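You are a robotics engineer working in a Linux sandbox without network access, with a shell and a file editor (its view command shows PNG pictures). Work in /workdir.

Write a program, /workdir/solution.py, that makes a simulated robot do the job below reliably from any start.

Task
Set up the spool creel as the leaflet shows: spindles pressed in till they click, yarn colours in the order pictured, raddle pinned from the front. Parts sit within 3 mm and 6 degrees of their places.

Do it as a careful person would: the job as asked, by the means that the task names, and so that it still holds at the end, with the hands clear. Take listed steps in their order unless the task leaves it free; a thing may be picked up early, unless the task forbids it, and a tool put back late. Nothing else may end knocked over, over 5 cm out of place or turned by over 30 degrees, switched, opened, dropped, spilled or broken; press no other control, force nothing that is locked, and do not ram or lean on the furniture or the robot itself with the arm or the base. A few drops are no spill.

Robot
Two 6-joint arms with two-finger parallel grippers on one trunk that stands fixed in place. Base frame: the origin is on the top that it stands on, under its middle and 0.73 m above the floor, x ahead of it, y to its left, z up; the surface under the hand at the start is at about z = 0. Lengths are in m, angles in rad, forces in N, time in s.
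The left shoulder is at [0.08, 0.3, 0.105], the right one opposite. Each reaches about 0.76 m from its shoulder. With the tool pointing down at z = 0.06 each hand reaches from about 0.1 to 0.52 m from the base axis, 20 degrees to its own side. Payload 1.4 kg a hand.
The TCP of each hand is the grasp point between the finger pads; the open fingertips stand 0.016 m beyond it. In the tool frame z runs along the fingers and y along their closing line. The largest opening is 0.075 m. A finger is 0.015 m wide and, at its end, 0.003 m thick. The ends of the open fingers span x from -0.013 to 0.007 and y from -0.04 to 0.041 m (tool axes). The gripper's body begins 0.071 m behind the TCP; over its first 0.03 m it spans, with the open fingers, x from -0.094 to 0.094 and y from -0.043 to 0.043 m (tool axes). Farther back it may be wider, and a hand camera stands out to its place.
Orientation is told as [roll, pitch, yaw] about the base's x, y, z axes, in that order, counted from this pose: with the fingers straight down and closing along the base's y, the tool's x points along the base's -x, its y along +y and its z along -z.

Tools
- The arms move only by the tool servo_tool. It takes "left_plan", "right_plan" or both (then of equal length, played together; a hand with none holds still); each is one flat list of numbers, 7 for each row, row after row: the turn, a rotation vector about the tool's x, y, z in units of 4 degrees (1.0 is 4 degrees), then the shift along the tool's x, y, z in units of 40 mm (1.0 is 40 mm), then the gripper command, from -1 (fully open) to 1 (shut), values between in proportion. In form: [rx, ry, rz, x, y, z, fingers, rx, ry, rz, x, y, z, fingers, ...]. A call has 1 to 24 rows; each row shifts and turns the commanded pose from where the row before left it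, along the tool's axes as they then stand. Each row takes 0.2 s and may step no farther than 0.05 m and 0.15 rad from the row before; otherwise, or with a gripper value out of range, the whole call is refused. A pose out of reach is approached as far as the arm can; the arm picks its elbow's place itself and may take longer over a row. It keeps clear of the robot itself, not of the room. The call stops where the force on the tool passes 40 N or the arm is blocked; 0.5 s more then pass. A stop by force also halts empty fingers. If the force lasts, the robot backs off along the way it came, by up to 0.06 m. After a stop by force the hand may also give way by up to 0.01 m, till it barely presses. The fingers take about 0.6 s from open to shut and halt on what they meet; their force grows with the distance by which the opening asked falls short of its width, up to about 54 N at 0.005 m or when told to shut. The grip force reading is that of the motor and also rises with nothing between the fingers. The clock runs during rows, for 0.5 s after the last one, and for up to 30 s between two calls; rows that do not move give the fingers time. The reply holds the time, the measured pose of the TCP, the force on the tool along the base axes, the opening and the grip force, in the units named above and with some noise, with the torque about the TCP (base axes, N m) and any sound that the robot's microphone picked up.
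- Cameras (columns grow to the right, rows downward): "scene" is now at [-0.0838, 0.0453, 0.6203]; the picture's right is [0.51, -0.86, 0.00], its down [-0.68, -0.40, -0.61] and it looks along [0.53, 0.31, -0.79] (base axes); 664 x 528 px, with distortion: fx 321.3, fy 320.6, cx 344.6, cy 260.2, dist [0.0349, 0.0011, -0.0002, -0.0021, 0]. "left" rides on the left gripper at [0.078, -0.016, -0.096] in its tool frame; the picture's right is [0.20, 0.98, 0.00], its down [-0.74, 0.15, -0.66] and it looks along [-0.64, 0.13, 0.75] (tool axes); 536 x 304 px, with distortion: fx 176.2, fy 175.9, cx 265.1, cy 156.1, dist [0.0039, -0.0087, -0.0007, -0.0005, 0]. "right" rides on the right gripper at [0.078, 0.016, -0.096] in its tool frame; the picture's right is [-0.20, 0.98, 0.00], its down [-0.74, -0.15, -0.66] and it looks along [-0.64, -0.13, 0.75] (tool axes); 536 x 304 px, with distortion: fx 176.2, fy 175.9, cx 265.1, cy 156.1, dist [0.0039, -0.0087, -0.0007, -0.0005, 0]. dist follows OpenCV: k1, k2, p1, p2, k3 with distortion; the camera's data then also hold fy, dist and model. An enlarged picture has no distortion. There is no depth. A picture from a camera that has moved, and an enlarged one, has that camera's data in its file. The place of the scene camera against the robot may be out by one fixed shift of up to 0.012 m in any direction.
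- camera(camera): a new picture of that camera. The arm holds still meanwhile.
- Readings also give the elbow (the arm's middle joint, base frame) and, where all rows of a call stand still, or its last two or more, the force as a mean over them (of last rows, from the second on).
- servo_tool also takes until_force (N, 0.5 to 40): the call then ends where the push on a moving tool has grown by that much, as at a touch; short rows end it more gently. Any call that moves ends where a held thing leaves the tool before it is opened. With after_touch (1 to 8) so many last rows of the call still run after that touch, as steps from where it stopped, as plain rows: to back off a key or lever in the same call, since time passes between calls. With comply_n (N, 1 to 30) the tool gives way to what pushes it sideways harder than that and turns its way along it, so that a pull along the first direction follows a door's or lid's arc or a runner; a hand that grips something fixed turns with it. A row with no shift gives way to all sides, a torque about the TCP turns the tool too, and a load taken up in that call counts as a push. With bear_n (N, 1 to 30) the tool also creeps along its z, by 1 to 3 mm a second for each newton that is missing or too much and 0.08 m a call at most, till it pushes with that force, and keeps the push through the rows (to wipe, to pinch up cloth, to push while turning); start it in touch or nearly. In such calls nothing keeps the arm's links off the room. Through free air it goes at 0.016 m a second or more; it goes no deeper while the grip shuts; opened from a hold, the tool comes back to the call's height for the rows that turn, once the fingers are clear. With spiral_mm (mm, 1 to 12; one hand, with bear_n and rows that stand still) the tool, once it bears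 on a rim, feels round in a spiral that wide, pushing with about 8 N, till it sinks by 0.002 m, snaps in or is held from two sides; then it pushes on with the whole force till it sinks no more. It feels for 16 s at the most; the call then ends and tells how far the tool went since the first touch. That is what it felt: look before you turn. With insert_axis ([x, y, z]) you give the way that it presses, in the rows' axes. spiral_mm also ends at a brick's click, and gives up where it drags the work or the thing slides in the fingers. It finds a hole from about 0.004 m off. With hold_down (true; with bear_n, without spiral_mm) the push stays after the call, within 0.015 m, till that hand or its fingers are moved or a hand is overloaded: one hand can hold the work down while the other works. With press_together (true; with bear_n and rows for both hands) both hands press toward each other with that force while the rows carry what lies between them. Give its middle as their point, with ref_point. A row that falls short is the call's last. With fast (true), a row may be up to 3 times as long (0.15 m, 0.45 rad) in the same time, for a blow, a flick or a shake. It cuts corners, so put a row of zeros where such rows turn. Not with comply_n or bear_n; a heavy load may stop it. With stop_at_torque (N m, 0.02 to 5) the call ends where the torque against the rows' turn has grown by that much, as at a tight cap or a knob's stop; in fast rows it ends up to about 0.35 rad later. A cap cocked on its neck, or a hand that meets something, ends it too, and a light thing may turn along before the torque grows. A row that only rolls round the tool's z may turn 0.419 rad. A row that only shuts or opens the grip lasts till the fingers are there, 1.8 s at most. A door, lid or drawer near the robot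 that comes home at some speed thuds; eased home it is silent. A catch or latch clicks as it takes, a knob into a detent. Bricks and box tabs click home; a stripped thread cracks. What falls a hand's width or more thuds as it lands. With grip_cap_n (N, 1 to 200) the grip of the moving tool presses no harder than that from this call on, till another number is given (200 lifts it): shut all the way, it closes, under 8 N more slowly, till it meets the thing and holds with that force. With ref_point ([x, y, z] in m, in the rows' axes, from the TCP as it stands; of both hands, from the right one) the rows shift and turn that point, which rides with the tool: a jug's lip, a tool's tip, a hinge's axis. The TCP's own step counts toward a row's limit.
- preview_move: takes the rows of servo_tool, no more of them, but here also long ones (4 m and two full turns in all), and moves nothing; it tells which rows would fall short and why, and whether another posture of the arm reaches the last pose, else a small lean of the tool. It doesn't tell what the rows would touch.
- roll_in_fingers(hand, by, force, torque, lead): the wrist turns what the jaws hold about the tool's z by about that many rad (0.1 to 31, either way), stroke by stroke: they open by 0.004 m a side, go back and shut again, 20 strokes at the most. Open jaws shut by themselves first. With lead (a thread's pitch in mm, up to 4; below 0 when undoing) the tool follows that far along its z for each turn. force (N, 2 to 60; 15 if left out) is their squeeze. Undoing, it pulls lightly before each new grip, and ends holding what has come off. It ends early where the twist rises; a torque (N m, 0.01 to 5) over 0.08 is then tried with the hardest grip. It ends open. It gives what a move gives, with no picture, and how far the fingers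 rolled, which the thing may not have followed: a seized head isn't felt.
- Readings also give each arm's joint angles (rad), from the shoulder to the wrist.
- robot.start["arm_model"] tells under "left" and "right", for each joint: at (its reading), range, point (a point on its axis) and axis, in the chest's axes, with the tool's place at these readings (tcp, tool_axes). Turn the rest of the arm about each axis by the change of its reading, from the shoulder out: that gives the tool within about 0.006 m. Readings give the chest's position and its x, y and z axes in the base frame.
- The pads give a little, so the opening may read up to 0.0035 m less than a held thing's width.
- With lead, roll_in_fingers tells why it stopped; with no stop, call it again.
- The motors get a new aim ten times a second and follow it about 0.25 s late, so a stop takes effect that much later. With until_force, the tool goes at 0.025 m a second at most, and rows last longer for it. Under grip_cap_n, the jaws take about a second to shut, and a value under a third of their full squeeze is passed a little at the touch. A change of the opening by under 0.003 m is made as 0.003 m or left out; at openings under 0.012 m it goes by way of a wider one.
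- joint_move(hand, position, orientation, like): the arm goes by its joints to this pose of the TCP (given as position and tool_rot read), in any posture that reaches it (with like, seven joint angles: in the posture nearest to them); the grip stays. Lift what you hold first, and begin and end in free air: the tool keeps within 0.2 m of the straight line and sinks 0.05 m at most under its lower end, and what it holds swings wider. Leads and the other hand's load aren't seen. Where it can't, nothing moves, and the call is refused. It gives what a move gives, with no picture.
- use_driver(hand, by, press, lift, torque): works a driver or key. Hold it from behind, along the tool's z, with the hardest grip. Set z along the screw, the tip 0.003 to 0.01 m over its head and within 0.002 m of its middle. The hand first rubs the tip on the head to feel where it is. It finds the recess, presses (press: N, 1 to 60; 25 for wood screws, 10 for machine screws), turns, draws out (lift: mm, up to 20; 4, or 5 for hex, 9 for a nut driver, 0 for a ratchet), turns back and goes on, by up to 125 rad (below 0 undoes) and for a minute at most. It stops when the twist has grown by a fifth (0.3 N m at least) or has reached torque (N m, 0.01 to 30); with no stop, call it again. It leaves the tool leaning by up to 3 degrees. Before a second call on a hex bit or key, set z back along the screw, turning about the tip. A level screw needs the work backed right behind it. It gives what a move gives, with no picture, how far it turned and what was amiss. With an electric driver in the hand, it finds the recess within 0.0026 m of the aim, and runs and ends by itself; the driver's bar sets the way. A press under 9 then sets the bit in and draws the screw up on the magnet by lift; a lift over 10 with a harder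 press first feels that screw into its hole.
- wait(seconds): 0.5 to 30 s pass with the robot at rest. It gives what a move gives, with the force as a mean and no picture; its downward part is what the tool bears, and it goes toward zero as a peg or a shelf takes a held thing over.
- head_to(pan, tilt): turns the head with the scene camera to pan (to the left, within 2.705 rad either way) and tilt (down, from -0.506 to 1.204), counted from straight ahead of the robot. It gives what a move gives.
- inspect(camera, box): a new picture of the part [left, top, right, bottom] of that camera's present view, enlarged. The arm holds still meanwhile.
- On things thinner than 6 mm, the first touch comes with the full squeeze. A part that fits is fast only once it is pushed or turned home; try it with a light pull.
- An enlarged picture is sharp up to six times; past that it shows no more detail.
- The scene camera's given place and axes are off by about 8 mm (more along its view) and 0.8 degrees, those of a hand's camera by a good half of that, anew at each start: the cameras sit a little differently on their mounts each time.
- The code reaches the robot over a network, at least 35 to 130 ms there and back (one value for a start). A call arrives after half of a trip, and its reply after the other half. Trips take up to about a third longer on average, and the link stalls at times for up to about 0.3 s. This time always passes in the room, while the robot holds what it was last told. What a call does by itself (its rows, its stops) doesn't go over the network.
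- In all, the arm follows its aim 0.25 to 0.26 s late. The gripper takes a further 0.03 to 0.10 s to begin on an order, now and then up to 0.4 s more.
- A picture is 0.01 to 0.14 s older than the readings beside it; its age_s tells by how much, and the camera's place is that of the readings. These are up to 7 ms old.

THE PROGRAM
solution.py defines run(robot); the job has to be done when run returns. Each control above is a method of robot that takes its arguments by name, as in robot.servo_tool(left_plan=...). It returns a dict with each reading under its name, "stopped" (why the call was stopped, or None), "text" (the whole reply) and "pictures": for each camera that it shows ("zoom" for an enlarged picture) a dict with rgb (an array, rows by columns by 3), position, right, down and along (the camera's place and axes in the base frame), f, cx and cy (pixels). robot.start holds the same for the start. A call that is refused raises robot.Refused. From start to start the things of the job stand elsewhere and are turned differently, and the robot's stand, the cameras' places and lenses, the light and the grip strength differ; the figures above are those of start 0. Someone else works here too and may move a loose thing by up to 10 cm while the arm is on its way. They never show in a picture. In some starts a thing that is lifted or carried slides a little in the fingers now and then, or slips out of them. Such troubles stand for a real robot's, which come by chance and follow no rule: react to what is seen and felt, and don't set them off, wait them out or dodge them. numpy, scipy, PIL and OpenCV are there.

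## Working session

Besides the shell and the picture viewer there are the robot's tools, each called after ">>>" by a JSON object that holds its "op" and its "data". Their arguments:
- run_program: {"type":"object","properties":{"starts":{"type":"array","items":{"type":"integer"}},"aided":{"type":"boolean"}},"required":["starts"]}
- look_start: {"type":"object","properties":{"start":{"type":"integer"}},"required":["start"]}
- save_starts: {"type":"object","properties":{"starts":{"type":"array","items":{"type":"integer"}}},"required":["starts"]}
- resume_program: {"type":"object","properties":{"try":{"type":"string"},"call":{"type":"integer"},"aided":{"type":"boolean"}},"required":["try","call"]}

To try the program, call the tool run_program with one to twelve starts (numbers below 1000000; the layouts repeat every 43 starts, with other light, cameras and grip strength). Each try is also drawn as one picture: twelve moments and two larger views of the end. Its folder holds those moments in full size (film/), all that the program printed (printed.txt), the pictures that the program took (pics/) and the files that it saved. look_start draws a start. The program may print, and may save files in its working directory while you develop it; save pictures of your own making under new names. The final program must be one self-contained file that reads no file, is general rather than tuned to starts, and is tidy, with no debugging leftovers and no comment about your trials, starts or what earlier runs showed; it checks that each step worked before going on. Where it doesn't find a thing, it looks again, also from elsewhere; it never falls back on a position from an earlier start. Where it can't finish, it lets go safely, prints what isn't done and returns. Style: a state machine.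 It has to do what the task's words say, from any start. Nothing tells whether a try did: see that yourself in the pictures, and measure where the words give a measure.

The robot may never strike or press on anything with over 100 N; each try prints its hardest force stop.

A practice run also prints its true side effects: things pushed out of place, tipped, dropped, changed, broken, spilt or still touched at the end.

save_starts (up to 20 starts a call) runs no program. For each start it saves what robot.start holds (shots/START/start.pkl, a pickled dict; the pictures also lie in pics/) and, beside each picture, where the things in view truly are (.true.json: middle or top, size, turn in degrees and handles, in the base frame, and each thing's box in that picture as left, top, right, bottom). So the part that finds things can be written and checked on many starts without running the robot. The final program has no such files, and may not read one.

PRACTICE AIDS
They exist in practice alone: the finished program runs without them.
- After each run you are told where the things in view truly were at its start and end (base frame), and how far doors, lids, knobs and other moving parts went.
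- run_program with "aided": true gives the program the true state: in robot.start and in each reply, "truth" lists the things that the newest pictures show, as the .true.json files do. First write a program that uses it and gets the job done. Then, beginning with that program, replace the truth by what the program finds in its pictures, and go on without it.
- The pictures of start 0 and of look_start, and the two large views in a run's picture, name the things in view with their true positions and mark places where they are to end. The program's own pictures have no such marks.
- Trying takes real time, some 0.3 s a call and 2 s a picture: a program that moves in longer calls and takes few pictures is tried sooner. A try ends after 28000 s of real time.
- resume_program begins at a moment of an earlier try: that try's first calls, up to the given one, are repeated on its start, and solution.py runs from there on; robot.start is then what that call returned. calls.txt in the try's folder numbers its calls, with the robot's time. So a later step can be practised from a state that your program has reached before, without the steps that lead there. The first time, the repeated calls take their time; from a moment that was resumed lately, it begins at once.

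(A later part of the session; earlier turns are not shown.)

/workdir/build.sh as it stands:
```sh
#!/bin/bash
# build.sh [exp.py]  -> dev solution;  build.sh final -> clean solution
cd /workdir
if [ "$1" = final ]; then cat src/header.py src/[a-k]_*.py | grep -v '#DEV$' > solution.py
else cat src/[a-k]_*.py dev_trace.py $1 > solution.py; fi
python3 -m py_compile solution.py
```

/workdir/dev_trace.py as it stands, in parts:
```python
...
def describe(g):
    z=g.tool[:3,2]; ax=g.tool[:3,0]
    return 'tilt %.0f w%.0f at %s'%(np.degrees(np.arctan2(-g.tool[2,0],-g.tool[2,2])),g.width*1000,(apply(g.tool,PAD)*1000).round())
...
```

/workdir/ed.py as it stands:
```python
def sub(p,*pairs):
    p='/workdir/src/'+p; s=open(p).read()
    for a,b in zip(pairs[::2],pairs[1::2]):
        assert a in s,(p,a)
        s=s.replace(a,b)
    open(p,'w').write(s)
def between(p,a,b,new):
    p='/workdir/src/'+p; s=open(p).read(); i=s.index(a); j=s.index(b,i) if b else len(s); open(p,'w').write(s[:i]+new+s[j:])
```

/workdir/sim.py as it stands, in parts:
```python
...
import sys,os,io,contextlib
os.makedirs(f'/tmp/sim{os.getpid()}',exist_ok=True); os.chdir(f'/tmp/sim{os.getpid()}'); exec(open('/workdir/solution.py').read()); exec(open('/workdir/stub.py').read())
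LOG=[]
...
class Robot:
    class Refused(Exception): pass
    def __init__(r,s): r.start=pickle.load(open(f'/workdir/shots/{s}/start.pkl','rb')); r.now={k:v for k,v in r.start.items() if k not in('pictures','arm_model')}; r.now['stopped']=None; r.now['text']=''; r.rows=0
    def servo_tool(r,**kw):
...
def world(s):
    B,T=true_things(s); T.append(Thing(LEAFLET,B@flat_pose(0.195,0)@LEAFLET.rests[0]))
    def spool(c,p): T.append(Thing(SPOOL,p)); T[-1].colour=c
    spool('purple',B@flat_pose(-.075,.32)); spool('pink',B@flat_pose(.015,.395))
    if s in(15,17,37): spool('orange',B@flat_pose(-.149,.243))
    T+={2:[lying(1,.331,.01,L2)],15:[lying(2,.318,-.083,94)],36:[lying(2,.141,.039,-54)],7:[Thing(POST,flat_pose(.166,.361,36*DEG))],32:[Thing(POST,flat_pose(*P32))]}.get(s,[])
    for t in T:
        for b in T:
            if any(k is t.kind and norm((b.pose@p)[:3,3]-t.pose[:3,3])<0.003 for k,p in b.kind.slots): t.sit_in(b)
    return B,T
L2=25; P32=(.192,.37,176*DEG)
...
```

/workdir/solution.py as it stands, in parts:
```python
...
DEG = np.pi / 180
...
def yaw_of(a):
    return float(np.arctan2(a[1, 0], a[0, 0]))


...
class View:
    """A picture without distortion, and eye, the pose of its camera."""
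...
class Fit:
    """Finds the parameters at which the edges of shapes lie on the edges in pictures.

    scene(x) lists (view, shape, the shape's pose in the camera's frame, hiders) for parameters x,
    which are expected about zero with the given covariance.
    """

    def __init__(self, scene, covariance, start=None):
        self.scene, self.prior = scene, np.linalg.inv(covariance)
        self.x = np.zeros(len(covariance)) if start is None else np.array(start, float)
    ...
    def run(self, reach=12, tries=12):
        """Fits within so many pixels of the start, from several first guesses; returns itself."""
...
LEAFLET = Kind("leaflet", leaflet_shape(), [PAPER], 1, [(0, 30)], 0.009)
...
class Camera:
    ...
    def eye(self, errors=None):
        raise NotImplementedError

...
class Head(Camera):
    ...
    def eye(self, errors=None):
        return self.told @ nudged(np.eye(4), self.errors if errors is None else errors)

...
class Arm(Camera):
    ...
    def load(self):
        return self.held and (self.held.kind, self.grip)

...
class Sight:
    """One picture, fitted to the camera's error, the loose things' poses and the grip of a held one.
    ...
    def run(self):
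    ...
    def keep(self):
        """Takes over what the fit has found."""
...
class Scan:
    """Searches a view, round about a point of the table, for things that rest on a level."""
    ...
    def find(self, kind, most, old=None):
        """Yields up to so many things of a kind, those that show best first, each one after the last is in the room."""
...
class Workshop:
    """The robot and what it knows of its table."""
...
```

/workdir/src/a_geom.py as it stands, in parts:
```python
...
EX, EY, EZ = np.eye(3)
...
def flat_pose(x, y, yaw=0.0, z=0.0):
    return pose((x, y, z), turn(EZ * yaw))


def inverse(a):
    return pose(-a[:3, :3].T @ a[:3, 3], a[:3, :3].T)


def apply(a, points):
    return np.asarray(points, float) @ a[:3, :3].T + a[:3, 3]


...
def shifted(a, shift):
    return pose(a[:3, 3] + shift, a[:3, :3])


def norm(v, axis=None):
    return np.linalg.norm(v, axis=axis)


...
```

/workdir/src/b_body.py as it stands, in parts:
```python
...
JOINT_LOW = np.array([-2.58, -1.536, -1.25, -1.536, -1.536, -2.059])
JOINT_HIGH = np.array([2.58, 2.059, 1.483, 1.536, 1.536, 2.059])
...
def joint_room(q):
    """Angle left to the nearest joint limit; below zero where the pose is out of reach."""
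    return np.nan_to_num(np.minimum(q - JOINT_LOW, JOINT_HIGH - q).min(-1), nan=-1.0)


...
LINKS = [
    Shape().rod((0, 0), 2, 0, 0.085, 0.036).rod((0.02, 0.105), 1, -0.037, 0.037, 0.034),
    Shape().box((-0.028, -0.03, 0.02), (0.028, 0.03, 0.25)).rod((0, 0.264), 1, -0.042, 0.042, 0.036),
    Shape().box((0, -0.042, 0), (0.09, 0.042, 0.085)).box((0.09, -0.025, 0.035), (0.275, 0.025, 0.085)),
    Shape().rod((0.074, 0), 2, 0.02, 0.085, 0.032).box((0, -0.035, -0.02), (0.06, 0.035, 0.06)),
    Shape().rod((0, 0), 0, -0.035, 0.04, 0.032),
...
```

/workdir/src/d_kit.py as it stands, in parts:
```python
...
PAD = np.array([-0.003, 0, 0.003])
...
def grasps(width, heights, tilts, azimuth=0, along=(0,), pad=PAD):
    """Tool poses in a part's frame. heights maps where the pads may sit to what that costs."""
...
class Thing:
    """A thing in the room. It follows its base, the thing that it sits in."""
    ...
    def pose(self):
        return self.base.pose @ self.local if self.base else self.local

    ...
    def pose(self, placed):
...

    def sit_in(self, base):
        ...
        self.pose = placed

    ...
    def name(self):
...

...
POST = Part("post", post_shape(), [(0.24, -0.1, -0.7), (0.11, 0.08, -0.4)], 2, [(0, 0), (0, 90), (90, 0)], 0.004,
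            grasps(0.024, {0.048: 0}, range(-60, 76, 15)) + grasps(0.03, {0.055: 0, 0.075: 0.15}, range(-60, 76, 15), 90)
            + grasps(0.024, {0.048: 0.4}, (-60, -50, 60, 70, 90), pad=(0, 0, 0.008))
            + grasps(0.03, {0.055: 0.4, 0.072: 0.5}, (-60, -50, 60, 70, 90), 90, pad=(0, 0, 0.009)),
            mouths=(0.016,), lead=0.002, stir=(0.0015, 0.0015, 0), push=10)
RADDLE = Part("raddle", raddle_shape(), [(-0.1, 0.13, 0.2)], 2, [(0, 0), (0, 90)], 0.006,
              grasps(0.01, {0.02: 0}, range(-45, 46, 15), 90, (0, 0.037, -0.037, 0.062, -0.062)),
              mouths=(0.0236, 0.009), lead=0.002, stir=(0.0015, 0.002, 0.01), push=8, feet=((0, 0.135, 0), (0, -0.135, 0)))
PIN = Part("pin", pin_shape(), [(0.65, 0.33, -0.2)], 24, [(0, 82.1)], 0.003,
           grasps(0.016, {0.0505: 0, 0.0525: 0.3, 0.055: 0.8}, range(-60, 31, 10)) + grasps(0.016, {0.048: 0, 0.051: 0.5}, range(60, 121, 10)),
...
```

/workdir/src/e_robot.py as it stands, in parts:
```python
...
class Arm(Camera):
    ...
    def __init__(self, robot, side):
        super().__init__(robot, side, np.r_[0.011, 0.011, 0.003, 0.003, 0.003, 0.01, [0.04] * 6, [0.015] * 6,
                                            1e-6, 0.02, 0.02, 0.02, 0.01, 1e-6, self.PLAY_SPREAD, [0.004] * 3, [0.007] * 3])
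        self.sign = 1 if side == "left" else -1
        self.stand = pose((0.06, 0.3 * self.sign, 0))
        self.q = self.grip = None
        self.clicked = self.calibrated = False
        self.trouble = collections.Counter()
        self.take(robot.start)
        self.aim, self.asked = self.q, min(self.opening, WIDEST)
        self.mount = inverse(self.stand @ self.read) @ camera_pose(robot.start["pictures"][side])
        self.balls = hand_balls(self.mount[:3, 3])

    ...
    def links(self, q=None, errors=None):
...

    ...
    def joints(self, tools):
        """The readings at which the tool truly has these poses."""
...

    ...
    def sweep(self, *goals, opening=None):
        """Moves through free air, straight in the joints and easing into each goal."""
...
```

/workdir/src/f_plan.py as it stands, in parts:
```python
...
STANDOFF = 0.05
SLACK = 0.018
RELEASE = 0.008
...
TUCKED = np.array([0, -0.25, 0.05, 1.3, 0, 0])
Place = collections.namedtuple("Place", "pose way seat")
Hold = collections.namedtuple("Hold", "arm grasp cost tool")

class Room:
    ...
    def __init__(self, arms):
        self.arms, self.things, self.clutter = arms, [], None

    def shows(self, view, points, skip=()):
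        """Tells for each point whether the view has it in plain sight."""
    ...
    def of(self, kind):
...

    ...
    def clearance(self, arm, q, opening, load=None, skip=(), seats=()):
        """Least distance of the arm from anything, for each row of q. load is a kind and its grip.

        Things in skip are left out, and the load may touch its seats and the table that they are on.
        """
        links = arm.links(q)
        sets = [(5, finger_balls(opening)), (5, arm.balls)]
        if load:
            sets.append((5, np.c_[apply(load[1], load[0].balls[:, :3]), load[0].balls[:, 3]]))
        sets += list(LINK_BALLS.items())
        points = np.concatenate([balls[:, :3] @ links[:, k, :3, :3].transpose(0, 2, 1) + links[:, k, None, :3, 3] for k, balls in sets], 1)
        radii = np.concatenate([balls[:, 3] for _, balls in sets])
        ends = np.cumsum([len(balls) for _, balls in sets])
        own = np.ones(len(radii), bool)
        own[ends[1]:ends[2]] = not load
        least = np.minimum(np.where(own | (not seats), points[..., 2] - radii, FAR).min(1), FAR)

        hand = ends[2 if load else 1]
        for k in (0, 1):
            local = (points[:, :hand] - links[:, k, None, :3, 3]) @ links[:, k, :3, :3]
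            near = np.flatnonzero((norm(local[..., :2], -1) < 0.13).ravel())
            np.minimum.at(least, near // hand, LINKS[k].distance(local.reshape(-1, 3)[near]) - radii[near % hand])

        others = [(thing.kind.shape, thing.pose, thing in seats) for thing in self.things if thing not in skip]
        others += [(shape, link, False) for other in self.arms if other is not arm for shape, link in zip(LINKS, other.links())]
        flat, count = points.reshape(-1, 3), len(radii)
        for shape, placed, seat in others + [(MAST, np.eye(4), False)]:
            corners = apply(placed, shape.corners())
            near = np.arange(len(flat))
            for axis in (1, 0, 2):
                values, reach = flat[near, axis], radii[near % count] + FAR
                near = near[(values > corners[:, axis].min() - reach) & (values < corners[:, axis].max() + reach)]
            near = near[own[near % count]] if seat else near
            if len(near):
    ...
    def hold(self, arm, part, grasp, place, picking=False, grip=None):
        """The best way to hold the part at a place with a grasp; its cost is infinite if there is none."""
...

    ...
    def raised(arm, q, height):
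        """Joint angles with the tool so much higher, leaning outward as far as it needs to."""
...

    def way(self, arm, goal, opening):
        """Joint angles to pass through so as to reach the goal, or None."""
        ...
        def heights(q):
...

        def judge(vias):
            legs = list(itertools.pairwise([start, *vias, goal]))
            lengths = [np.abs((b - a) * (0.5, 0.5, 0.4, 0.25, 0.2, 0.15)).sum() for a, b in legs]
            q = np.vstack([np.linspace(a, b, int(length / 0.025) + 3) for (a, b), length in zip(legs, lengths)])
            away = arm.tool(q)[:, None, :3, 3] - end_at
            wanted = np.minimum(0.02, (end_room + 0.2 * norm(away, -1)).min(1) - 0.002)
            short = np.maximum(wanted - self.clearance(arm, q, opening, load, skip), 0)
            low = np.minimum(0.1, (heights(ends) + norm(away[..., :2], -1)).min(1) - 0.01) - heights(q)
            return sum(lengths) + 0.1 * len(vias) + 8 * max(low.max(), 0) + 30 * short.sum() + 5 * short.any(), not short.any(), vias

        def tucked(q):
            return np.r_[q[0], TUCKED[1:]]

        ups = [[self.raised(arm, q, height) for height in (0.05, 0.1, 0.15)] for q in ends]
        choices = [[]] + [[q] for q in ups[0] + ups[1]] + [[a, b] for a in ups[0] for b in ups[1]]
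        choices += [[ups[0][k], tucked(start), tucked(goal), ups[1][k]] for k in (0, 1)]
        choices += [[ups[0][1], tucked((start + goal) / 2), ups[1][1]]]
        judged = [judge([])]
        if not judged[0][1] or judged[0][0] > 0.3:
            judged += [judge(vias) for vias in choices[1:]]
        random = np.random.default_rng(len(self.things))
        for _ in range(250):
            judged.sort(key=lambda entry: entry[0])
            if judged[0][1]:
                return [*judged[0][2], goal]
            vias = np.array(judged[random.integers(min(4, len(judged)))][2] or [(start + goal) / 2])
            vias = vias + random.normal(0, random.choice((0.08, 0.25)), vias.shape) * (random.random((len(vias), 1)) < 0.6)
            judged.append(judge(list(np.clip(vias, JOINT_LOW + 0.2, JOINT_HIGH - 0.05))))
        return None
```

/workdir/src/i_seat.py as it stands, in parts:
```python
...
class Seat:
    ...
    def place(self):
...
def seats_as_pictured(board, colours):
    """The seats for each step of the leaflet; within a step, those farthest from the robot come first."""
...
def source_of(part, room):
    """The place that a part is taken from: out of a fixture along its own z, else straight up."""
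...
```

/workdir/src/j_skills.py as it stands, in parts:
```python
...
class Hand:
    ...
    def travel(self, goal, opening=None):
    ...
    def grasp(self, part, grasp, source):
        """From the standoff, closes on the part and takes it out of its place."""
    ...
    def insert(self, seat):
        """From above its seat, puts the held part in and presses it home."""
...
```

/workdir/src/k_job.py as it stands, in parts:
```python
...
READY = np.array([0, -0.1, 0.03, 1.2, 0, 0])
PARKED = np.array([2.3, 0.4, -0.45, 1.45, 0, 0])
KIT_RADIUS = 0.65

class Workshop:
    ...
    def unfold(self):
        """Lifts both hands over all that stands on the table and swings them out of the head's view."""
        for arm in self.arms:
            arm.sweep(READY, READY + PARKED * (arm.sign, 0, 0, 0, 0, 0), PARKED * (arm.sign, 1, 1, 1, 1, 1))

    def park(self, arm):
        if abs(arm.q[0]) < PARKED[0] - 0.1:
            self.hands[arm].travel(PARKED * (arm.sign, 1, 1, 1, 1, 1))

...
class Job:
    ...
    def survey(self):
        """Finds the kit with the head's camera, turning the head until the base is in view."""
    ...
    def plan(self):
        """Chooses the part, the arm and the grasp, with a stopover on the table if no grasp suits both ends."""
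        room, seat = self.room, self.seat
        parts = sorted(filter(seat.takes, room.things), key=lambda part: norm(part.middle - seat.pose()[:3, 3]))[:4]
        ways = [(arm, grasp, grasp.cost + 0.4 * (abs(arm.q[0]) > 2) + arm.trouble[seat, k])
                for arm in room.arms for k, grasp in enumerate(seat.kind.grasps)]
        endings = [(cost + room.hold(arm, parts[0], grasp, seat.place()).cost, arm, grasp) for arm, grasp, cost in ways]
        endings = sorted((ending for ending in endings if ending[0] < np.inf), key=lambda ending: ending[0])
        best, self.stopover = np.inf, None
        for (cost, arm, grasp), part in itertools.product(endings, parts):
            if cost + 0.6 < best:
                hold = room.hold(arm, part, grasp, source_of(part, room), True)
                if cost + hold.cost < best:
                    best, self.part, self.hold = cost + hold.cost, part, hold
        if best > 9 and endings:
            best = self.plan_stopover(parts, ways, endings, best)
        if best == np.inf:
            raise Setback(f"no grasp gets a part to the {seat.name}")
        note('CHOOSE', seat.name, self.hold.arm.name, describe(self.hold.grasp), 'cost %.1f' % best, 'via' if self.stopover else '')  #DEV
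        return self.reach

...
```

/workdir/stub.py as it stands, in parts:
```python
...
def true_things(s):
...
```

```bash
cd /workdir; cat > why.py <<'E'
__name__='x'; exec(open('/workdir/sim.py').read())
def until(s,name,state='plan'):
    """job at the first time it gets to that state for that seat; earlier seats are filled by fiat"""
    global S; S=s; r=Robot(s); job=r.job=Job(r); job.survey(); job.steps=seats_as_pictured(job.shop.board,job.shop.colours)
    for a in job.room.arms: a.calibrated=True
    for seat in job.seats:
        if seat.name==name: job.seat=seat; return job
        p=min(filter(seat.takes,job.room.things),key=lambda p:norm(p.middle-seat.pose()[:3,3])); p.sit_in(job.shop.board); p.pose=seat.pose(); p.home=True; seat.part=p
def culprit(room,arm,q,opening,load=None,skip=(),seats=()):
    q=np.atleast_2d(q); base=room.clearance(arm,q,opening,load,skip,seats).min()
    free=room.clearance(arm,q,opening,load,room.things,seats).min()
    if free<=base+1e-6: return 'table/self %.1f'%(base*1000)
    return '%s %.1f'%(min((t for t in room.things if t not in skip),key=lambda t:room.clearance(arm,q,opening,load,[u for u in room.things if u is not t],seats).min()).name,base*1000)
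def reasons(room,arm,part,grasp,place,picking):
    grip=inverse(grasp.tool); opening=grasp.width+(SLACK if picking else RELEASE)
    tools=place.pose@part.kind.turns@inverse(grip); out=[]
    for tool in tools:
        q=arm.joints(np.array([tool@pose(-EZ*STANDOFF*s) for s in(0,.3,.6,1)]+[shifted(tool,place.way*s) for s in (0,.3,.6,1)]))
        if joint_room(q).min()<0.04:
            m=np.minimum(q-JOINT_LOW,JOINT_HIGH-q); out.append((-1+joint_room(q).min(),'far' if np.isnan(q).any() else 'j%d %.2f'%(m.min(0).argmin(),m.min()))); continue
        a=room.clearance(arm,q[:4],opening,skip=[part]).min(); b=room.clearance(arm,q[4:],grasp.width,(part.kind,grip),[part],place.seat).min()
        out.append((min(a,b),culprit(room,arm,q[:4],opening,skip=[part]) if a<b else 'laden '+culprit(room,arm,q[4:],grasp.width,(part.kind,grip),[part],place.seat)))
    return max(out)[1]
def table(job,keep=lambda g:True):
    seat,room=job.seat,job.room; parts=list(filter(seat.takes,room.things))[:2]
    print('parts',[(p.middle*1000).round() for p in parts],'seat',(seat.pose()[:3,3]*1000).round())
    for arm in room.arms:
        for g in filter(keep,seat.kind.grasps):
            R=[reasons(room,arm,parts[0],g,seat.place(),False)]+[reasons(room,arm,p,g,source_of(p,room),True) for p in parts]
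            if any(r!='far' for r in R): print(arm.name[0],describe(g),'|',' | '.join(R))
E
cat > /tmp/a.py <<'E'
exec(open('/workdir/why.py').read())
job=until(10,'raddle'); table(job,lambda g:abs(apply(g.tool,PAD)[1])<0.01)
job=until(29,'cream spool'); table(job,lambda g:apply(g.tool,PAD)[2]<0.045)
job=until(24,'right post'); table(job,lambda g:g.cost==0)
job=until(0,'right pin'); st=job.plan
while st!=job.carry: st=st()
arm=job.hold.arm; hold=job.room.hold(arm,job.part,job.hold.grasp,job.seat.place(),grip=arm.grip); goal=arm.joints(shifted(hold.tool,job.seat.place().way))
print(arm.q,goal)
for q in np.linspace(arm.q,goal,6): print((arm.tool(q)[:3,3]*1000).round(),culprit(job.room,arm,q,arm.opening,arm.load,[arm.held]))
E
python3 /tmp/a.py
```

```text
parts [array([458., 260.,  26.])] seat [246. 260.  61.]
l tilt -15 w10 at [ 0.  0. 20.] | green spool 17.9 | table/self 8.1
l tilt -0 w10 at [ 0.  0. 20.] | green spool 23.8 | table/self 9.0
l tilt 15 w10 at [ 0.  0. 20.] | green spool 21.9 | laden table/self 7.4
l tilt 30 w10 at [ 0.  0. 20.] | laden post 21.4 | laden table/self 6.7
parts [array([530., 597.,  34.])] seat [366. 385.  36.]
l tilt -30 w44 at [ 0.  0. 40.] | laden spindle -13.7 | red spool -23.4
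l tilt -15 w44 at [ 0.  0. 40.] | laden spindle -0.0 | j5 -0.15
l tilt -0 w44 at [ 0.  0. 40.] | j3 0.02 | far
l tilt 15 w44 at [ 0.  0. 40.] | laden spindle 16.1 | far
l tilt 30 w44 at [ 0.  0. 40.] | laden spindle 17.2 | leaflet -10.4
l tilt 45 w44 at [ 0.  0. 40.] | laden spindle 13.1 | leaflet -2.8
l tilt 60 w44 at [ 0.  0. 40.] | spindle -1.3 | laden red spool -3.6
l tilt 75 w44 at [ 0.  0. 40.] | laden base -24.8 | laden table/self -36.8
l tilt -60 w44 at [ 0.  0. 40.] | laden spindle -16.3 | red spool -28.7
l tilt -45 w44 at [ 0.  0. 40.] | laden spindle -7.8 | red spool -28.6
l tilt 90 w44 at [ 0.  0. 40.] | j3 -0.02 | table/self -69.6
r tilt 90 w44 at [ 0.  0. 40.] | table/self -33.7 | far
parts [array([553., 123.,  43.])] seat [246. 225.   8.]
l tilt -60 w24 at [ 0.  0. 48.] | j2 -0.05 | laden leaflet -56.9
l tilt -45 w24 at [ 0.  0. 48.] | j5 -0.13 | laden leaflet -51.7
l tilt -30 w24 at [ 0.  0. 48.] | j3 -0.09 | laden leaflet -36.2
l tilt -15 w24 at [ 0.  0. 48.] | laden red spool -19.6 | far
l tilt -0 w24 at [ 0.  0. 48.] | laden red spool -13.7 | far
l tilt 15 w24 at [ 0.  0. 48.] | laden red spool -0.9 | far
l tilt 30 w24 at [ 0.  0. 48.] | laden red spool 14.7 | far
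l tilt 45 w24 at [ 0.  0. 48.] | table/self 2.9 | laden leaflet -32.3
l tilt 60 w24 at [ 0.  0. 48.] | laden table/self 15.6 | laden leaflet -32.1
l tilt 75 w24 at [ 0.  0. 48.] | j5 -0.17 | leaflet -47.3
l tilt -60 w30 at [ 0.  0. 55.] | orange spool -36.6 | j5 -0.76
l tilt -45 w30 at [ 0.  0. 55.] | green spool -5.8 | j5 -0.66
l tilt -30 w30 at [ 0.  0. 55.] | red spool 13.8 | j5 -0.61
l tilt -15 w30 at [ 0.  0. 55.] | red spool 9.0 | j5 -0.61
l tilt -0 w30 at [ 0.  0. 55.] | red spool 5.1 | far
l tilt 15 w30 at [ 0.  0. 55.] | red spool 3.9 | far
l tilt 30 w30 at [ 0.  0. 55.] | red spool 4.1 | leaflet -20.0
l tilt 45 w30 at [ 0.  0. 55.] | red spool 5.5 | leaflet -7.8
l tilt 60 w30 at [ 0.  0. 55.] | j5 -0.30 | leaflet -4.6
l tilt 75 w30 at [ 0.  0. 55.] | j5 -0.72 | spindle rack -26.5
r tilt -60 w24 at [ 0.  0. 48.] | far | j5 -0.21
r tilt 75 w24 at [ 0.  0. 48.] | far | laden table/self -28.3
r tilt -60 w30 at [ 0.  0. 55.] | j5 -0.83 | j5 -0.58
r tilt -45 w30 at [ 0.  0. 55.] | j5 -0.75 | j5 -0.45
r tilt -30 w30 at [ 0.  0. 55.] | j5 -0.70 | far
r tilt -15 w30 at [ 0.  0. 55.] | j5 -0.70 | far
r tilt 30 w30 at [ 0.  0. 55.] | red spool 7.7 | far
r tilt 45 w30 at [ 0.  0. 55.] | red spool 9.7 | far
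r tilt 60 w30 at [ 0.  0. 55.] | laden post holder 5.4 | leaflet -4.6
r tilt 75 w30 at [ 0.  0. 55.] | laden post holder -31.0 | spindle rack -26.1
[ 1.34  0.27  0.38  1.17 -0.09 -1.78] [ 1.4   0.46  0.67 -0.87  0.17 -1.62]
[178. -46.  28.] table/self 9.5
[183.  25.  -4.] table/self -20.7
[185.  94. -12.] table/self -31.0
[184. 154.   2.] table/self -17.4
[178. 198.  35.] base 7.2
[168. 222.  82.] post 14.1
```

```bash
cd /workdir; cat > /tmp/b.py <<'E'
import sys,os
os.chdir('/tmp'); exec(open('/workdir/solution.py').read()); exec(open('/workdir/stub.py').read())
def note(*a): pass
class R: pass
out={}
for s in range(int(sys.argv[1]),43,2):
    r=R(); r.start=pickle.load(open(f'/workdir/shots/{s}/start.pkl','rb')); w=Workshop(r); B,T=true_things(s); w.room.things+=T
    p=r.start['pictures']['scene']; K=np.array([[p['f'],0,p['cx']],[0,p.get('fy',p['f']),p['cy']],[0,0,1]]); K2=K.copy(); K2[1,1]=p['f']
    v=View(cv2.undistort(p['rgb'],K,np.array(p['dist']),None,K2),p['f'],(p['cx'],p['cy']),w.head.eye())
    Sight(w.room,w.head,[v],marks=T).run().keep()
    L=list(Scan(w.room,w.head,v,apply(B,(0.3,0,0)),0.2).find(LEAFLET,1))
    if L: out[s]=L[0].pose; print(s,(apply(inverse(B),L[0].pose[:3,3])*1000).round()[:2],round(yaw_of(L[0].pose)/DEG),end='; ')
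    else: print(s,'none',end='; ')
pickle.dump(out,open(f'/workdir/leaf{sys.argv[1]}.pkl','wb'))
E
python3 /tmp/b.py 0 > /tmp/o1.txt 2>&1 & python3 /tmp/b.py 1 > /tmp/o2.txt 2>&1; wait; tail -3 /tmp/o1.txt /tmp/o2.txt
```

```text
tail: option used in invalid context -- 3
```

```bash
cat /tmp/o1.txt /tmp/o2.txt | cut -c1-900
```

```text
0 [187. -38.] 2; 2 [186.  12.] 0; 4 none; 6 [209. -27.] 6; 8 none; 10 [209. -19.] 0; 12 [181.  12.] 0; 14 [195. -79.] -6; 16 [222.  69.] 3; 18 [216. -42.] 5; 20 [ 212. -128.] -1; 22 [207.  -0.] 1; 24 [197.  35.] -6; 26 [198.   4.] 1; 28 [211.  14.] 1; 30 [199. -41.] -2; 32 [202.  79.] -3; 34 [181.  58.] 0; 36 [208.  47.] -3; 38 [213.  72.] -4; 40 none; 42 none; 1 none; 3 [209.  86.] -5; 5 [203. -25.] 0; 7 [203.  38.] 4; 9 [184. -53.] -1; 11 [ 191. -102.] 5; 13 [221.  -7.] -1; 15 [204.   7.] -8; 17 [212.  -6.] -3; 19 [182. -98.] -1; 21 none; 23 [216. -18.] 3; 25 [196.  61.] 1; 27 [190.  94.] 1; 29 [232. -22.] 0; 31 [197.  17.] -5; 33 [202.  -8.] 8; 35 [209.  39.] 2; 37 [207. -21.] -4; 39 [225.  -1.] -1; 41 [190.  50.] -2; 
```

```bash
cd /workdir; python3 - <<'E'
from ed import *
s=open('sim.py').read()
s=s.replace("Thing(LEAFLET,B@flat_pose(0.195,0)@LEAFLET.rests[0])","Thing(LEAFLET,LEAF.get(s,B@flat_pose(0.2,0)@LEAFLET.rests[0]))").replace("L2=25;","LEAF={**pickle.load(open('/workdir/leaf0.pkl','rb')),**pickle.load(open('/workdir/leaf1.pkl','rb'))}; L2=25;")
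open('sim.py','w').write(s)
sub('k_job.py','PARKED = np.array([2.3, 0.4, -0.45, 1.45, 0, 0])\n','',
'arm.sweep(READY, READY + PARKED * (arm.sign, 0, 0, 0, 0, 0), PARKED * (arm.sign, 1, 1, 1, 1, 1))','arm.sweep(READY, np.r_[arm.parked[0], READY[1:]], arm.parked)',
'''        if abs(arm.q[0]) < PARKED[0] - 0.1:
            self.hands[arm].travel(PARKED * (arm.sign, 1, 1, 1, 1, 1))''','''        if np.abs(arm.q - arm.parked).max() > 0.1:
            self.hands[arm].travel(arm.parked)''')
sub('e_robot.py','''        self.sign = 1 if side == "left" else -1
        self.stand = pose((0.06, 0.3 * self.sign, 0))
''','''        sign = 1 if side == "left" else -1
        self.stand, self.parked = pose((0.06, 0.3 * sign, 0)), np.array([2.3 * sign, 0.4, -0.45, 1.45, 0, 0])
''')
sub('f_plan.py','''        Things in skip are left out, and the load may touch its seats and the table that they are on.
''','''        Things in skip are left out, and the load may touch its seats and the table that they are on.
        The other arm is taken to be parked, unless this is the one that is on its way there.
''','''        others += [(shape, link, False) for other in self.arms if other is not arm for shape, link in zip(LINKS, other.links())]
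''','''        others += [(shape, link, False) for other in self.arms if other is not arm for shape, link in zip(LINKS, other.links(other.parked))]
''')
sub('f_plan.py',"The other arm is taken to be parked, unless this is the one that is on its way there.","The other arm is parked: only one arm at a time leaves its parking place.")
sub('k_job.py',"0.4 * (abs(arm.q[0]) > 2)","0.4 * (norm(arm.q - arm.parked) < 0.1)")
E
./build.sh; grep -n "sign" src/*.py | grep -v "np.sign" | cut -c1-120; cat > /tmp/a.py <<'E'
exec(open('/workdir/why.py').read())
job=until(0,'right pin'); st=job.plan
while st!=job.carry: st=st()
arm=job.hold.arm; hold=job.room.hold(arm,job.part,job.hold.grasp,job.seat.place(),grip=arm.grip); goal=arm.joints(shifted(hold.tool,job.seat.place().way))
print(arm.q,goal)
a,b=job.room.raised(arm,arm.q,.1),job.room.raised(arm,goal,.05)
for q in np.vstack([np.linspace(arm.q,a,4),np.linspace(a,b,8),np.linspace(b,goal,6)]): print(q,(arm.tool(q)[:3,3]*1000).round(),culprit(job.room,arm,q,arm.opening,arm.load,[arm.held]))
E
python3 /tmp/a.py
```

```text
src/a_geom.py:153:                for sign in (1, -1):
src/a_geom.py:154:                    side = sign * np.sqrt(1 - cosine ** 2) * np.cross(along, unit(across))
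src/e_robot.py:108:        sign = 1 if side == "left" else -1
src/e_robot.py:109:        self.stand, self.parked = pose((0.06, 0.3 * sign, 0)), np.array([2.3 * sign, 0.4, -0.45, 1.45
[ 1.34  0.27  0.38  1.17 -0.09 -1.78] [ 1.4   0.46  0.67 -0.87  0.17 -1.62]
[ 1.34  0.27  0.38  1.17 -0.09 -1.78] [178. -46.  28.] table/self 9.5
[ 1.34  0.22  0.3   1.26 -0.09 -1.78] [179. -42.  61.] pin block 20.4
[ 1.34  0.16  0.23  1.36 -0.09 -1.78] [179. -42.  94.] table/self 30.0
[ 1.34  0.1   0.16  1.46 -0.09 -1.78] [178. -46. 128.] table/self 30.0
[ 1.34  0.1   0.16  1.46 -0.09 -1.78] [178. -46. 128.] table/self 30.0
[ 1.35  0.13  0.22  1.15 -0.05 -1.76] [183.   9. 100.] table/self 30.0
[ 1.36  0.16  0.29  0.85 -0.02 -1.74] [185.  62.  83.] table/self 30.0
[ 1.37  0.2   0.36  0.54  0.02 -1.71] [186. 110.  75.] table/self 30.0
[ 1.37  0.23  0.42  0.24  0.06 -1.69] [185. 152.  78.] table/self 30.0
[ 1.38  0.26  0.49 -0.06  0.1  -1.66] [182. 185.  89.] raddle 25.3
[ 1.39  0.29  0.55 -0.37  0.13 -1.64] [176. 209. 107.] post 12.6
[ 1.4   0.32  0.62 -0.67  0.17 -1.62] [168. 222. 132.] table/self 30.0
[ 1.4   0.32  0.62 -0.67  0.17 -1.62] [168. 222. 132.] table/self 30.0
[ 1.4   0.35  0.63 -0.71  0.17 -1.62] [168. 223. 122.] post 29.7
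[ 1.4   0.38  0.64 -0.75  0.17 -1.62] [168. 223. 112.] post 21.4
[ 1.4   0.41  0.65 -0.79  0.17 -1.62] [168. 223. 102.] post 15.3
[ 1.4   0.44  0.66 -0.83  0.17 -1.62] [168. 223.  92.] post 13.9
[ 1.4   0.46  0.67 -0.87  0.17 -1.62] [168. 222.  82.] post 14.1
```

```bash
cd /workdir; python3 - <<'E'
from ed import *
between('f_plan.py','        def judge(vias):','','''        def judge(vias):
            legs = list(itertools.pairwise([start, *vias, goal]))
            lengths = [np.abs((b - a) * (0.5, 0.5, 0.4, 0.25, 0.2, 0.15)).sum() for a, b in legs]
            q = np.vstack([np.linspace(a, b, int(length / 0.025) + 3) for (a, b), length in zip(legs, lengths)])
            away, clear = arm.tool(q)[:, None, :3, 3] - end_at, self.clearance(arm, q, opening, load, skip)
            short, too_short = (np.maximum(np.minimum(most, (end_room + growth * norm(away, -1)).min(1) - 0.003) - clear, 0)
                                for most, growth in ((0.022, 0.2), (0.013, 0.06)))
            low = np.minimum(0.1, (heights(ends) + norm(away[..., :2], -1)).min(1) - 0.01) - heights(q)
            risk = 8 * max(low.max(), 0) + 30 * short.sum() + 5 * too_short.any()
            return Way(sum(lengths) + 0.1 * len(vias) + risk, risk, not too_short.any(), vias)

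        def tucked(q):
            return np.r_[q[0], TUCKED[1:]]

        ups = [[self.raised(arm, q, height) for height in (0.05, 0.1, 0.15)] for q in ends]
        choices = [[q] for q in ups[0] + ups[1]] + [[a, b] for a in ups[0] for b in ups[1]]
        choices += [[ups[0][k], tucked(start), tucked(goal), ups[1][k]] for k in (0, 1)]
        choices += [[ups[0][1], tucked((start + goal) / 2), ups[1][1]]]
        ways = [judge([])]
        if ways[0].cost > 0.3:
            ways += map(judge, choices)
        for attempt in range(300):
            ways.sort(key=lambda way: way.cost)
            if ways[0].clear and ways[0].risk < 0.15 + 0.02 * attempt:
                return [*ways[0].vias, goal]
            vias = np.array([start, *ways[self.random.integers(min(4, len(ways)))].vias, goal])
            if len(vias) == 2 or (len(vias) < 7 and self.random.random() < 0.3):
                k = self.random.integers(1, len(vias))
                vias = np.insert(vias, k, self.raised(arm, (vias[k - 1] + vias[k]) / 2, self.random.uniform(0, 0.08)), 0)
            else:
                vias += self.random.normal(0, self.random.choice((0.05, 0.2)), vias.shape) * (self.random.random((len(vias), 1)) < 0.5)
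            ways.append(judge(list(np.clip(vias[1:-1], JOINT_LOW + 0.1, JOINT_HIGH - 0.05))))
        return None
''')
sub('f_plan.py','''Hold = collections''','''Way = collections.namedtuple("Way", "cost risk clear vias")
Hold = collections''','''arms, [], None
''','''arms, [], None
        self.random = np.random.default_rng(0)
''')
E
./build.sh; cat > simall.sh <<'E'
#!/bin/bash
cd /workdir; L=${@:-$(seq 0 42)}; echo $L | tr ' ' '\n' | OMP_NUM_THREADS=1 xargs -P2 -n4 python3 sim.py 2>&1 | sort -n > /tmp/sim.txt
grep -E "Not done|!|via|Error" /tmp/sim.txt | sed 's/no grasp gets a part to the/NG/g; s/there is no //g' | cut -c1-250; echo "ok: $(grep -c 'set up' /tmp/sim.txt)"
E
chmod +x simall.sh; ./simall.sh
```

```text
2 14s sim586 Not done: right post, raddle, left pin, right pin !(plan: NG right post)x9
5 41s sim706 Not done: left pin, right pin !(plan: NG left pin)x9 !(plan: NG right pin)x8
6 17s sim691 Not done: left pin !(plan: NG left pin)x9
8 14s sim707 Not done: right pin raddle:l-15/6.2 !(carry: the hand can't reach that far) !(recover: the hand can't reach that far)x8 !(give_up: the hand can't reach that far)
10 14s sim732 Not done: right pin !(carry: the hand can't reach that far) !(recover: the hand can't reach that far)x8 !(give_up: the hand can't reach that far)
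11 14s sim683 Not done: right pin !(carry: the hand can't reach that far) !(recover: the hand can't reach that far)x8 !(give_up: the hand can't reach that far)
15 16s sim612 Not done: right post, raddle, left pin, right pin Lpost:r-0/3.3via !(plan: NG right post)x9
27 17s sim734 Not done: left pin !(plan: NG left pin)x9
28 13s sim591 Not done: raddle, left pin, right pin !(plan: NG raddle)x9
32 14s sim616 Not done: raddle, left pin, right pin !(plan: NG raddle)x9
35 28s sim754 Not done: right pin Lpin:r80/8.0 !(plan: NG right pin)x9
36 11s sim552 Not done: right post, raddle, left pin, right pin !(plan: NG right post)x9
41 15s sim611 Not done: raddle, left pin, right pin !(plan: NG raddle)x9
42 16s sim636 Not done: raddle, left pin, right pin !(plan: NG raddle)x9
ok: 29
```

```bash
cd /workdir; python3 sim.py 8 -v 2>&1 | grep -B8 -m1 "can't reach" | cut -c1-200; cat > /tmp/a.py <<'E'
exec(open('/workdir/why.py').read())
for s in (28,32,41):
  job=until(s,'raddle'); table(job,lambda g:abs(apply(g.tool,PAD)[1])<0.01)
job=until(36,'right post'); table(job,lambda g:False)
for s in (36,15,2):
  job=until(s,'right post'); room=job.room; p=[t for t in room.of(POST) if not t.home][0]; print(s,p.pose[:3,2],p.middle)
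  for arm in room.arms:
    for g in POST.grasps:
        r=reasons(room,arm,p,g,source_of(p,room),True)
        if r!='far' and r[0]!='j' and float(r.split()[-1])>-4: print(arm.name[0],describe(g),r)
E
python3 /tmp/a.py
```

```text
   sweep l [ 1.1  -0.66  0.35  1.45 -0.58  1.01] -> [-1.48  0.71 -0.4   1.19  0.73 -1.45]
STATE grasp cpu 14 wall 13 mem 132
pre-close [-0. -0. -0.  0. -0. -0.] [ 20.7 -27.   28. ]
   l 3 rows {'grip_cap_n': 200} err [ 0. -0.  0.] [0 0 0 0 0 0] F [-0.6 -0.6  0.4] w 15.0 g 0.1  
grip off [0. 0. 0. 0. 0. 0.] w 15.0
STATE carry cpu 14 wall 13 mem 132
   sweep l [-1.51  0.73 -0.29  1.07  0.73 -1.48] -> [-1.24 -0.88  0.04  1.48  0.92 -1.55]
   sweep l [ 1.9  -0.58  0.08  3.   -0.92  1.6 ] -> [-1.33 -0.97  1.13  0.74  0.56 -1.32]
SETBACK carry the hand can't reach that far
parts [array([420., 361.,  24.])] seat [246. 360.  61.]
l tilt -15 w10 at [ 0.  0. 20.] | green spool 17.9 | laden cream spool -13.4
l tilt -0 w10 at [ 0.  0. 20.] | green spool 23.8 | laden cream spool -12.9
l tilt 15 w10 at [ 0.  0. 20.] | green spool 21.9 | laden cream spool -11.4
l tilt 30 w10 at [ 0.  0. 20.] | green spool 17.9 | laden cream spool -6.9
parts [array([420., 398.,  24.])] seat [246. 360.  61.]
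l tilt -15 w10 at [ 0.  0. 20.] | green spool 17.9 | laden blue spool -11.4
l tilt -0 w10 at [ 0.  0. 20.] | green spool 23.8 | laden blue spool -10.8
l tilt 15 w10 at [ 0.  0. 20.] | green spool 21.9 | laden cream spool -13.4
l tilt 30 w10 at [ 0.  0. 20.] | green spool 17.9 | laden cream spool -14.0
parts [array([428., 171.,  24.])] seat [246. 210.  61.]
l tilt -15 w10 at [ 0.  0. 20.] | green spool 17.9 | laden cream spool -2.7
l tilt -0 w10 at [ 0.  0. 20.] | green spool 23.8 | laden cream spool -2.6
l tilt 15 w10 at [ 0.  0. 20.] | green spool 21.9 | yellow spool -1.4
l tilt 30 w10 at [ 0.  0. 20.] | laden post 20.9 | cream spool 1.3
r tilt -15 w10 at [ 0.  0. 20.] | j5 -0.68 | far
r tilt 30 w10 at [ 0.  0. 20.] | green spool 17.9 | far
parts [array([380., -92.,  43.])] seat [246. 225.   8.]
36 [0. 0. 1.] [ 0.38 -0.09  0.04]
l tilt -45 w24 at [ 0.  0. 48.] laden table/self 6.8
l tilt 15 w30 at [ 0.  0. 55.] laden table/self 30.0
l tilt 30 w30 at [ 0.  0. 55.] laden table/self 30.0
l tilt 45 w30 at [ 0.  0. 55.] laden table/self 30.0
l tilt 60 w30 at [ 0.  0. 55.] laden table/self 14.6
l tilt 30 w30 at [ 0.  0. 75.] laden table/self 30.0
l tilt 45 w30 at [ 0.  0. 75.] laden table/self 30.0
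l tilt 60 w30 at [ 0.  0. 75.] laden pin block 25.5
l tilt 75 w30 at [ 0.  0. 75.] laden table/self -1.8
l tilt -50 w24 at [ 6.  0. 49.] laden table/self 4.0
l tilt 60 w30 at [-0. -4. 61.] laden table/self 20.2
l tilt 60 w30 at [-0. -4. 78.] laden pin block 25.8
l tilt 70 w30 at [-0. -5. 77.] laden table/self 11.9
r tilt -0 w24 at [ 0.  0. 48.] laden table/self 30.0
r tilt 15 w24 at [ 0.  0. 48.] laden table/self 30.0
r tilt 30 w24 at [ 0.  0. 48.] laden table/self 30.0
r tilt 45 w24 at [ 0.  0. 48.] laden table/self 30.0
r tilt 60 w24 at [ 0.  0. 48.] laden table/self 8.1
r tilt -45 w30 at [ 0.  0. 55.] laden table/self 4.0
r tilt -30 w30 at [ 0.  0. 55.] laden table/self 4.0
r tilt -15 w30 at [ 0.  0. 55.] laden table/self 30.0
r tilt -0 w30 at [ 0.  0. 55.] laden table/self 30.0
r tilt 15 w30 at [ 0.  0. 55.] laden table/self 30.0
r tilt 30 w30 at [ 0.  0. 55.] laden table/self 4.0
r tilt 45 w30 at [ 0.  0. 55.] laden table/self 4.0
r tilt -45 w30 at [ 0.  0. 75.] laden table/self 4.0
r tilt -30 w30 at [ 0.  0. 75.] laden table/self 6.3
r tilt -15 w30 at [ 0.  0. 75.] table/self 25.5
r tilt -0 w30 at [ 0.  0. 75.] laden table/self 30.0
r tilt 15 w30 at [ 0.  0. 75.] laden table/self 30.0
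r tilt 30 w30 at [ 0.  0. 75.] laden table/self 13.4
r tilt 45 w30 at [ 0.  0. 75.] laden table/self 4.0
r tilt 60 w24 at [-3.  0. 53.] laden table/self 13.2
r tilt -50 w30 at [ 0.  7. 57.] laden table/self 4.0
r tilt -50 w30 at [ 0.  7. 74.] laden table/self 4.0
15 [0. 0. 1.] [ 0.32 -0.3   0.04]
l tilt 60 w30 at [ 0.  0. 55.] laden table/self 14.5
l tilt 60 w30 at [ 0.  0. 75.] laden post holder 29.2
l tilt 75 w30 at [ 0.  0. 75.] laden table/self -1.9
l tilt 60 w30 at [-0. -4. 61.] laden post holder 19.2
l tilt 60 w30 at [-0. -4. 78.] laden table/self 30.0
l tilt 70 w30 at [-0. -5. 77.] laden table/self 11.8
r tilt -15 w24 at [ 0.  0. 48.] laden spindle rack 27.9
r tilt -0 w24 at [ 0.  0. 48.] spindle rack 28.6
r tilt 15 w24 at [ 0.  0. 48.] spindle rack 27.8
r tilt 30 w24 at [ 0.  0. 48.] spindle rack 28.0
r tilt 45 w24 at [ 0.  0. 48.] table/self 4.4
r tilt 60 w24 at [ 0.  0. 48.] laden table/self 8.3
r tilt -45 w30 at [ 0.  0. 55.] spindle rack 6.6
r tilt -30 w30 at [ 0.  0. 55.] pin 24.7
r tilt -15 w30 at [ 0.  0. 55.] pin 24.9
r tilt -0 w30 at [ 0.  0. 55.] pin 25.0
r tilt 15 w30 at [ 0.  0. 55.] pin 24.9
r tilt 30 w30 at [ 0.  0. 55.] pin 23.8
r tilt -45 w30 at [ 0.  0. 75.] pin block 21.5
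r tilt -30 w30 at [ 0.  0. 75.] laden table/self 30.0
r tilt -15 w30 at [ 0.  0. 75.] laden table/self 30.0
r tilt -0 w30 at [ 0.  0. 75.] laden table/self 30.0
r tilt 15 w30 at [ 0.  0. 75.] laden table/self 30.0
r tilt 30 w30 at [ 0.  0. 75.] laden table/self 30.0
r tilt 60 w24 at [-3.  0. 53.] table/self 9.2
r tilt -50 w30 at [ 0.  7. 57.] spindle rack -0.0
2 [0. 0. 1.] [ 0.57 -0.08  0.04]
l tilt 60 w30 at [ 0.  0. 55.] laden spindle rack -2.8
l tilt 60 w30 at [ 0.  0. 75.] laden spindle rack 17.2
l tilt 60 w30 at [-0. -4. 61.] laden spindle rack 2.8
l tilt 60 w30 at [-0. -4. 78.] laden spindle rack 19.8
r tilt 45 w24 at [ 0.  0. 48.] laden table/self 30.0
r tilt 60 w24 at [ 0.  0. 48.] laden table/self 7.8
r tilt 45 w30 at [ 0.  0. 55.] laden table/self 30.0
r tilt 60 w30 at [ 0.  0. 55.] laden spindle rack -2.9
r tilt 45 w30 at [ 0.  0. 75.] laden table/self 30.0
r tilt 60 w30 at [ 0.  0. 75.] laden spindle rack 17.1
r tilt 60 w24 at [-3.  0. 53.] laden table/self 12.9
r tilt 60 w30 at [-0. -4. 61.] laden spindle rack 2.7
r tilt 60 w30 at [-0. -4. 78.] laden spindle rack 19.7
```

```bash
cd /workdir; python3 - <<'E'
from ed import *
sub('f_plan.py','''        hand = ends[2 if load else 1]
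''','''        wrist_out = ((links[:, 4, :3, 3] - links[:, 0, :3, 3]) * links[:, 0, :3, 0]).sum(1)
        least, hand = np.minimum(least, wrist_out - 0.02), ends[2 if load else 1]
''')
sub('d_kit.py','''90, (0, 0.037, -0.037, 0.062, -0.062)),
''','''90, (0, 0.037, -0.037, 0.062, -0.062))
              + grasps(0.01, {0.02: 3}, range(-45, 61, 15), 90, (0.113, -0.113, 0.138, -0.138)),
''')
s=open('why.py').read()
s=s.replace("key=lambda p:norm(p.middle-seat.pose()[:3,3]))","key=lambda p:norm(p.middle-seat.pose()[:3,3])-p.pose[2,2])")
open('why.py','w').write(s)
E
./build.sh; ./simall.sh 8 10 11 28 32 41 42; cat > /tmp/a.py <<'E'
exec(open('/workdir/why.py').read())
for s in (36,15,2):
  job=until(s,'right post'); room=job.room; p=[t for t in room.of(POST) if not t.home][0]; print(s,p.pose[:3,2],p.middle)
  for arm in room.arms:
    for g in POST.grasps:
        r=reasons(room,arm,p,g,source_of(p,room),True)
        if r!='far' and r[0]!='j' and float(r.split()[-1])>-9: print(arm.name[0],describe(g),r)
E
python3 /tmp/a.py
```

```text
28 16s sim591 Not done: raddle, left pin, right pin !(plan: NG raddle)x9
32 20s sim616 Not done: raddle, left pin, right pin !(plan: NG raddle)x9
41 36s sim732 Not done: left pin raddle:r15/10.3via !(plan: NG left pin)x9
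42 30s sim783 Not done: right pin raddle:l30/10.4via Lpin:r80/8.4 !(plan: NG right pin)x9
ok: 3
36 [-0.81 -0.59  0.  ] [0.14 0.04 0.01]
l tilt 90 w30 at [-0. -6. 58.] laden table/self 0.1
15 [1.   0.07 0.  ] [ 0.32 -0.08  0.01]
r tilt 90 w30 at [-0. -6. 58.] base -7.9
2 [0.91 0.42 0.  ] [0.33 0.01 0.01]
l tilt 75 w24 at [ 0.  0. 48.] base -8.2
l tilt 90 w24 at [-5.  0. 51.] spindle rack -6.9
r tilt 90 w24 at [-5.  0. 51.] spindle rack -6.9
```

```bash
cd /workdir; ls; wc -l src/*; cat build.sh; ls runs | tail -5; df -h . | tail -1; free -m; nproc
```

```text
__pycache__
an4.py
an8.py
an9.py
build.sh
bundle.pkl
cal0.pkl
cal0.py
cal1.py
cal2.py
dev0.py
dev1.py
dev_trace.py
ed.py
exp1.py
exp10.py
exp11.py
exp2.py
exp3.py
exp4.py
exp5.py
exp6.py
exp7.py
exp8.py
exp9.py
exp_common.py
fake.py
geo0.py
geo1.py
geo2.py
geo3.py
geo4.py
geo5.py
geo6.py
kin.py
leaf0.pkl
leaf1.pkl
lg.sh
o1.py
pics
runs
sh.py
shots
sim.py
simall.sh
sm.py
solution.py
src
src_bak1
start0
stub.py
t_bundle.py
t_cal.py
t_ekf.py
t_find.py
t_leaf.py
t_mem.py
t_pin.py
t_plan.py
t_survey.py
t_tint.py
tools.py
view
views.pkl
why.py
   207 src/a_geom.py
   122 src/b_body.py
   143 src/c_vision.py
   225 src/d_kit.py
   282 src/e_robot.py
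   176 src/f_plan.py
   118 src/g_look.py
   215 src/h_find.py
    68 src/i_seat.py
   196 src/j_skills.py
   390 src/k_job.py
  2142 total
#!/bin/bash
# build.sh [exp.py]  -> dev solution;  build.sh final -> clean solution
cd /workdir
if [ "$1" = final ]; then cat src/header.py src/[a-k]_*.py | grep -v '#DEV$' > solution.py
else cat src/[a-k]_*.py dev_trace.py $1 > solution.py; fi
python3 -m py_compile solution.py
041_start22
041_start36
041_start40
041_start7
041_start9
/dev/vda        252G  3.0G   79G   4% /
               total        used        free      shared  buff/cache   available
Mem:            3984         257        3817          13          67        3727
Swap:              0           0           0
2
```

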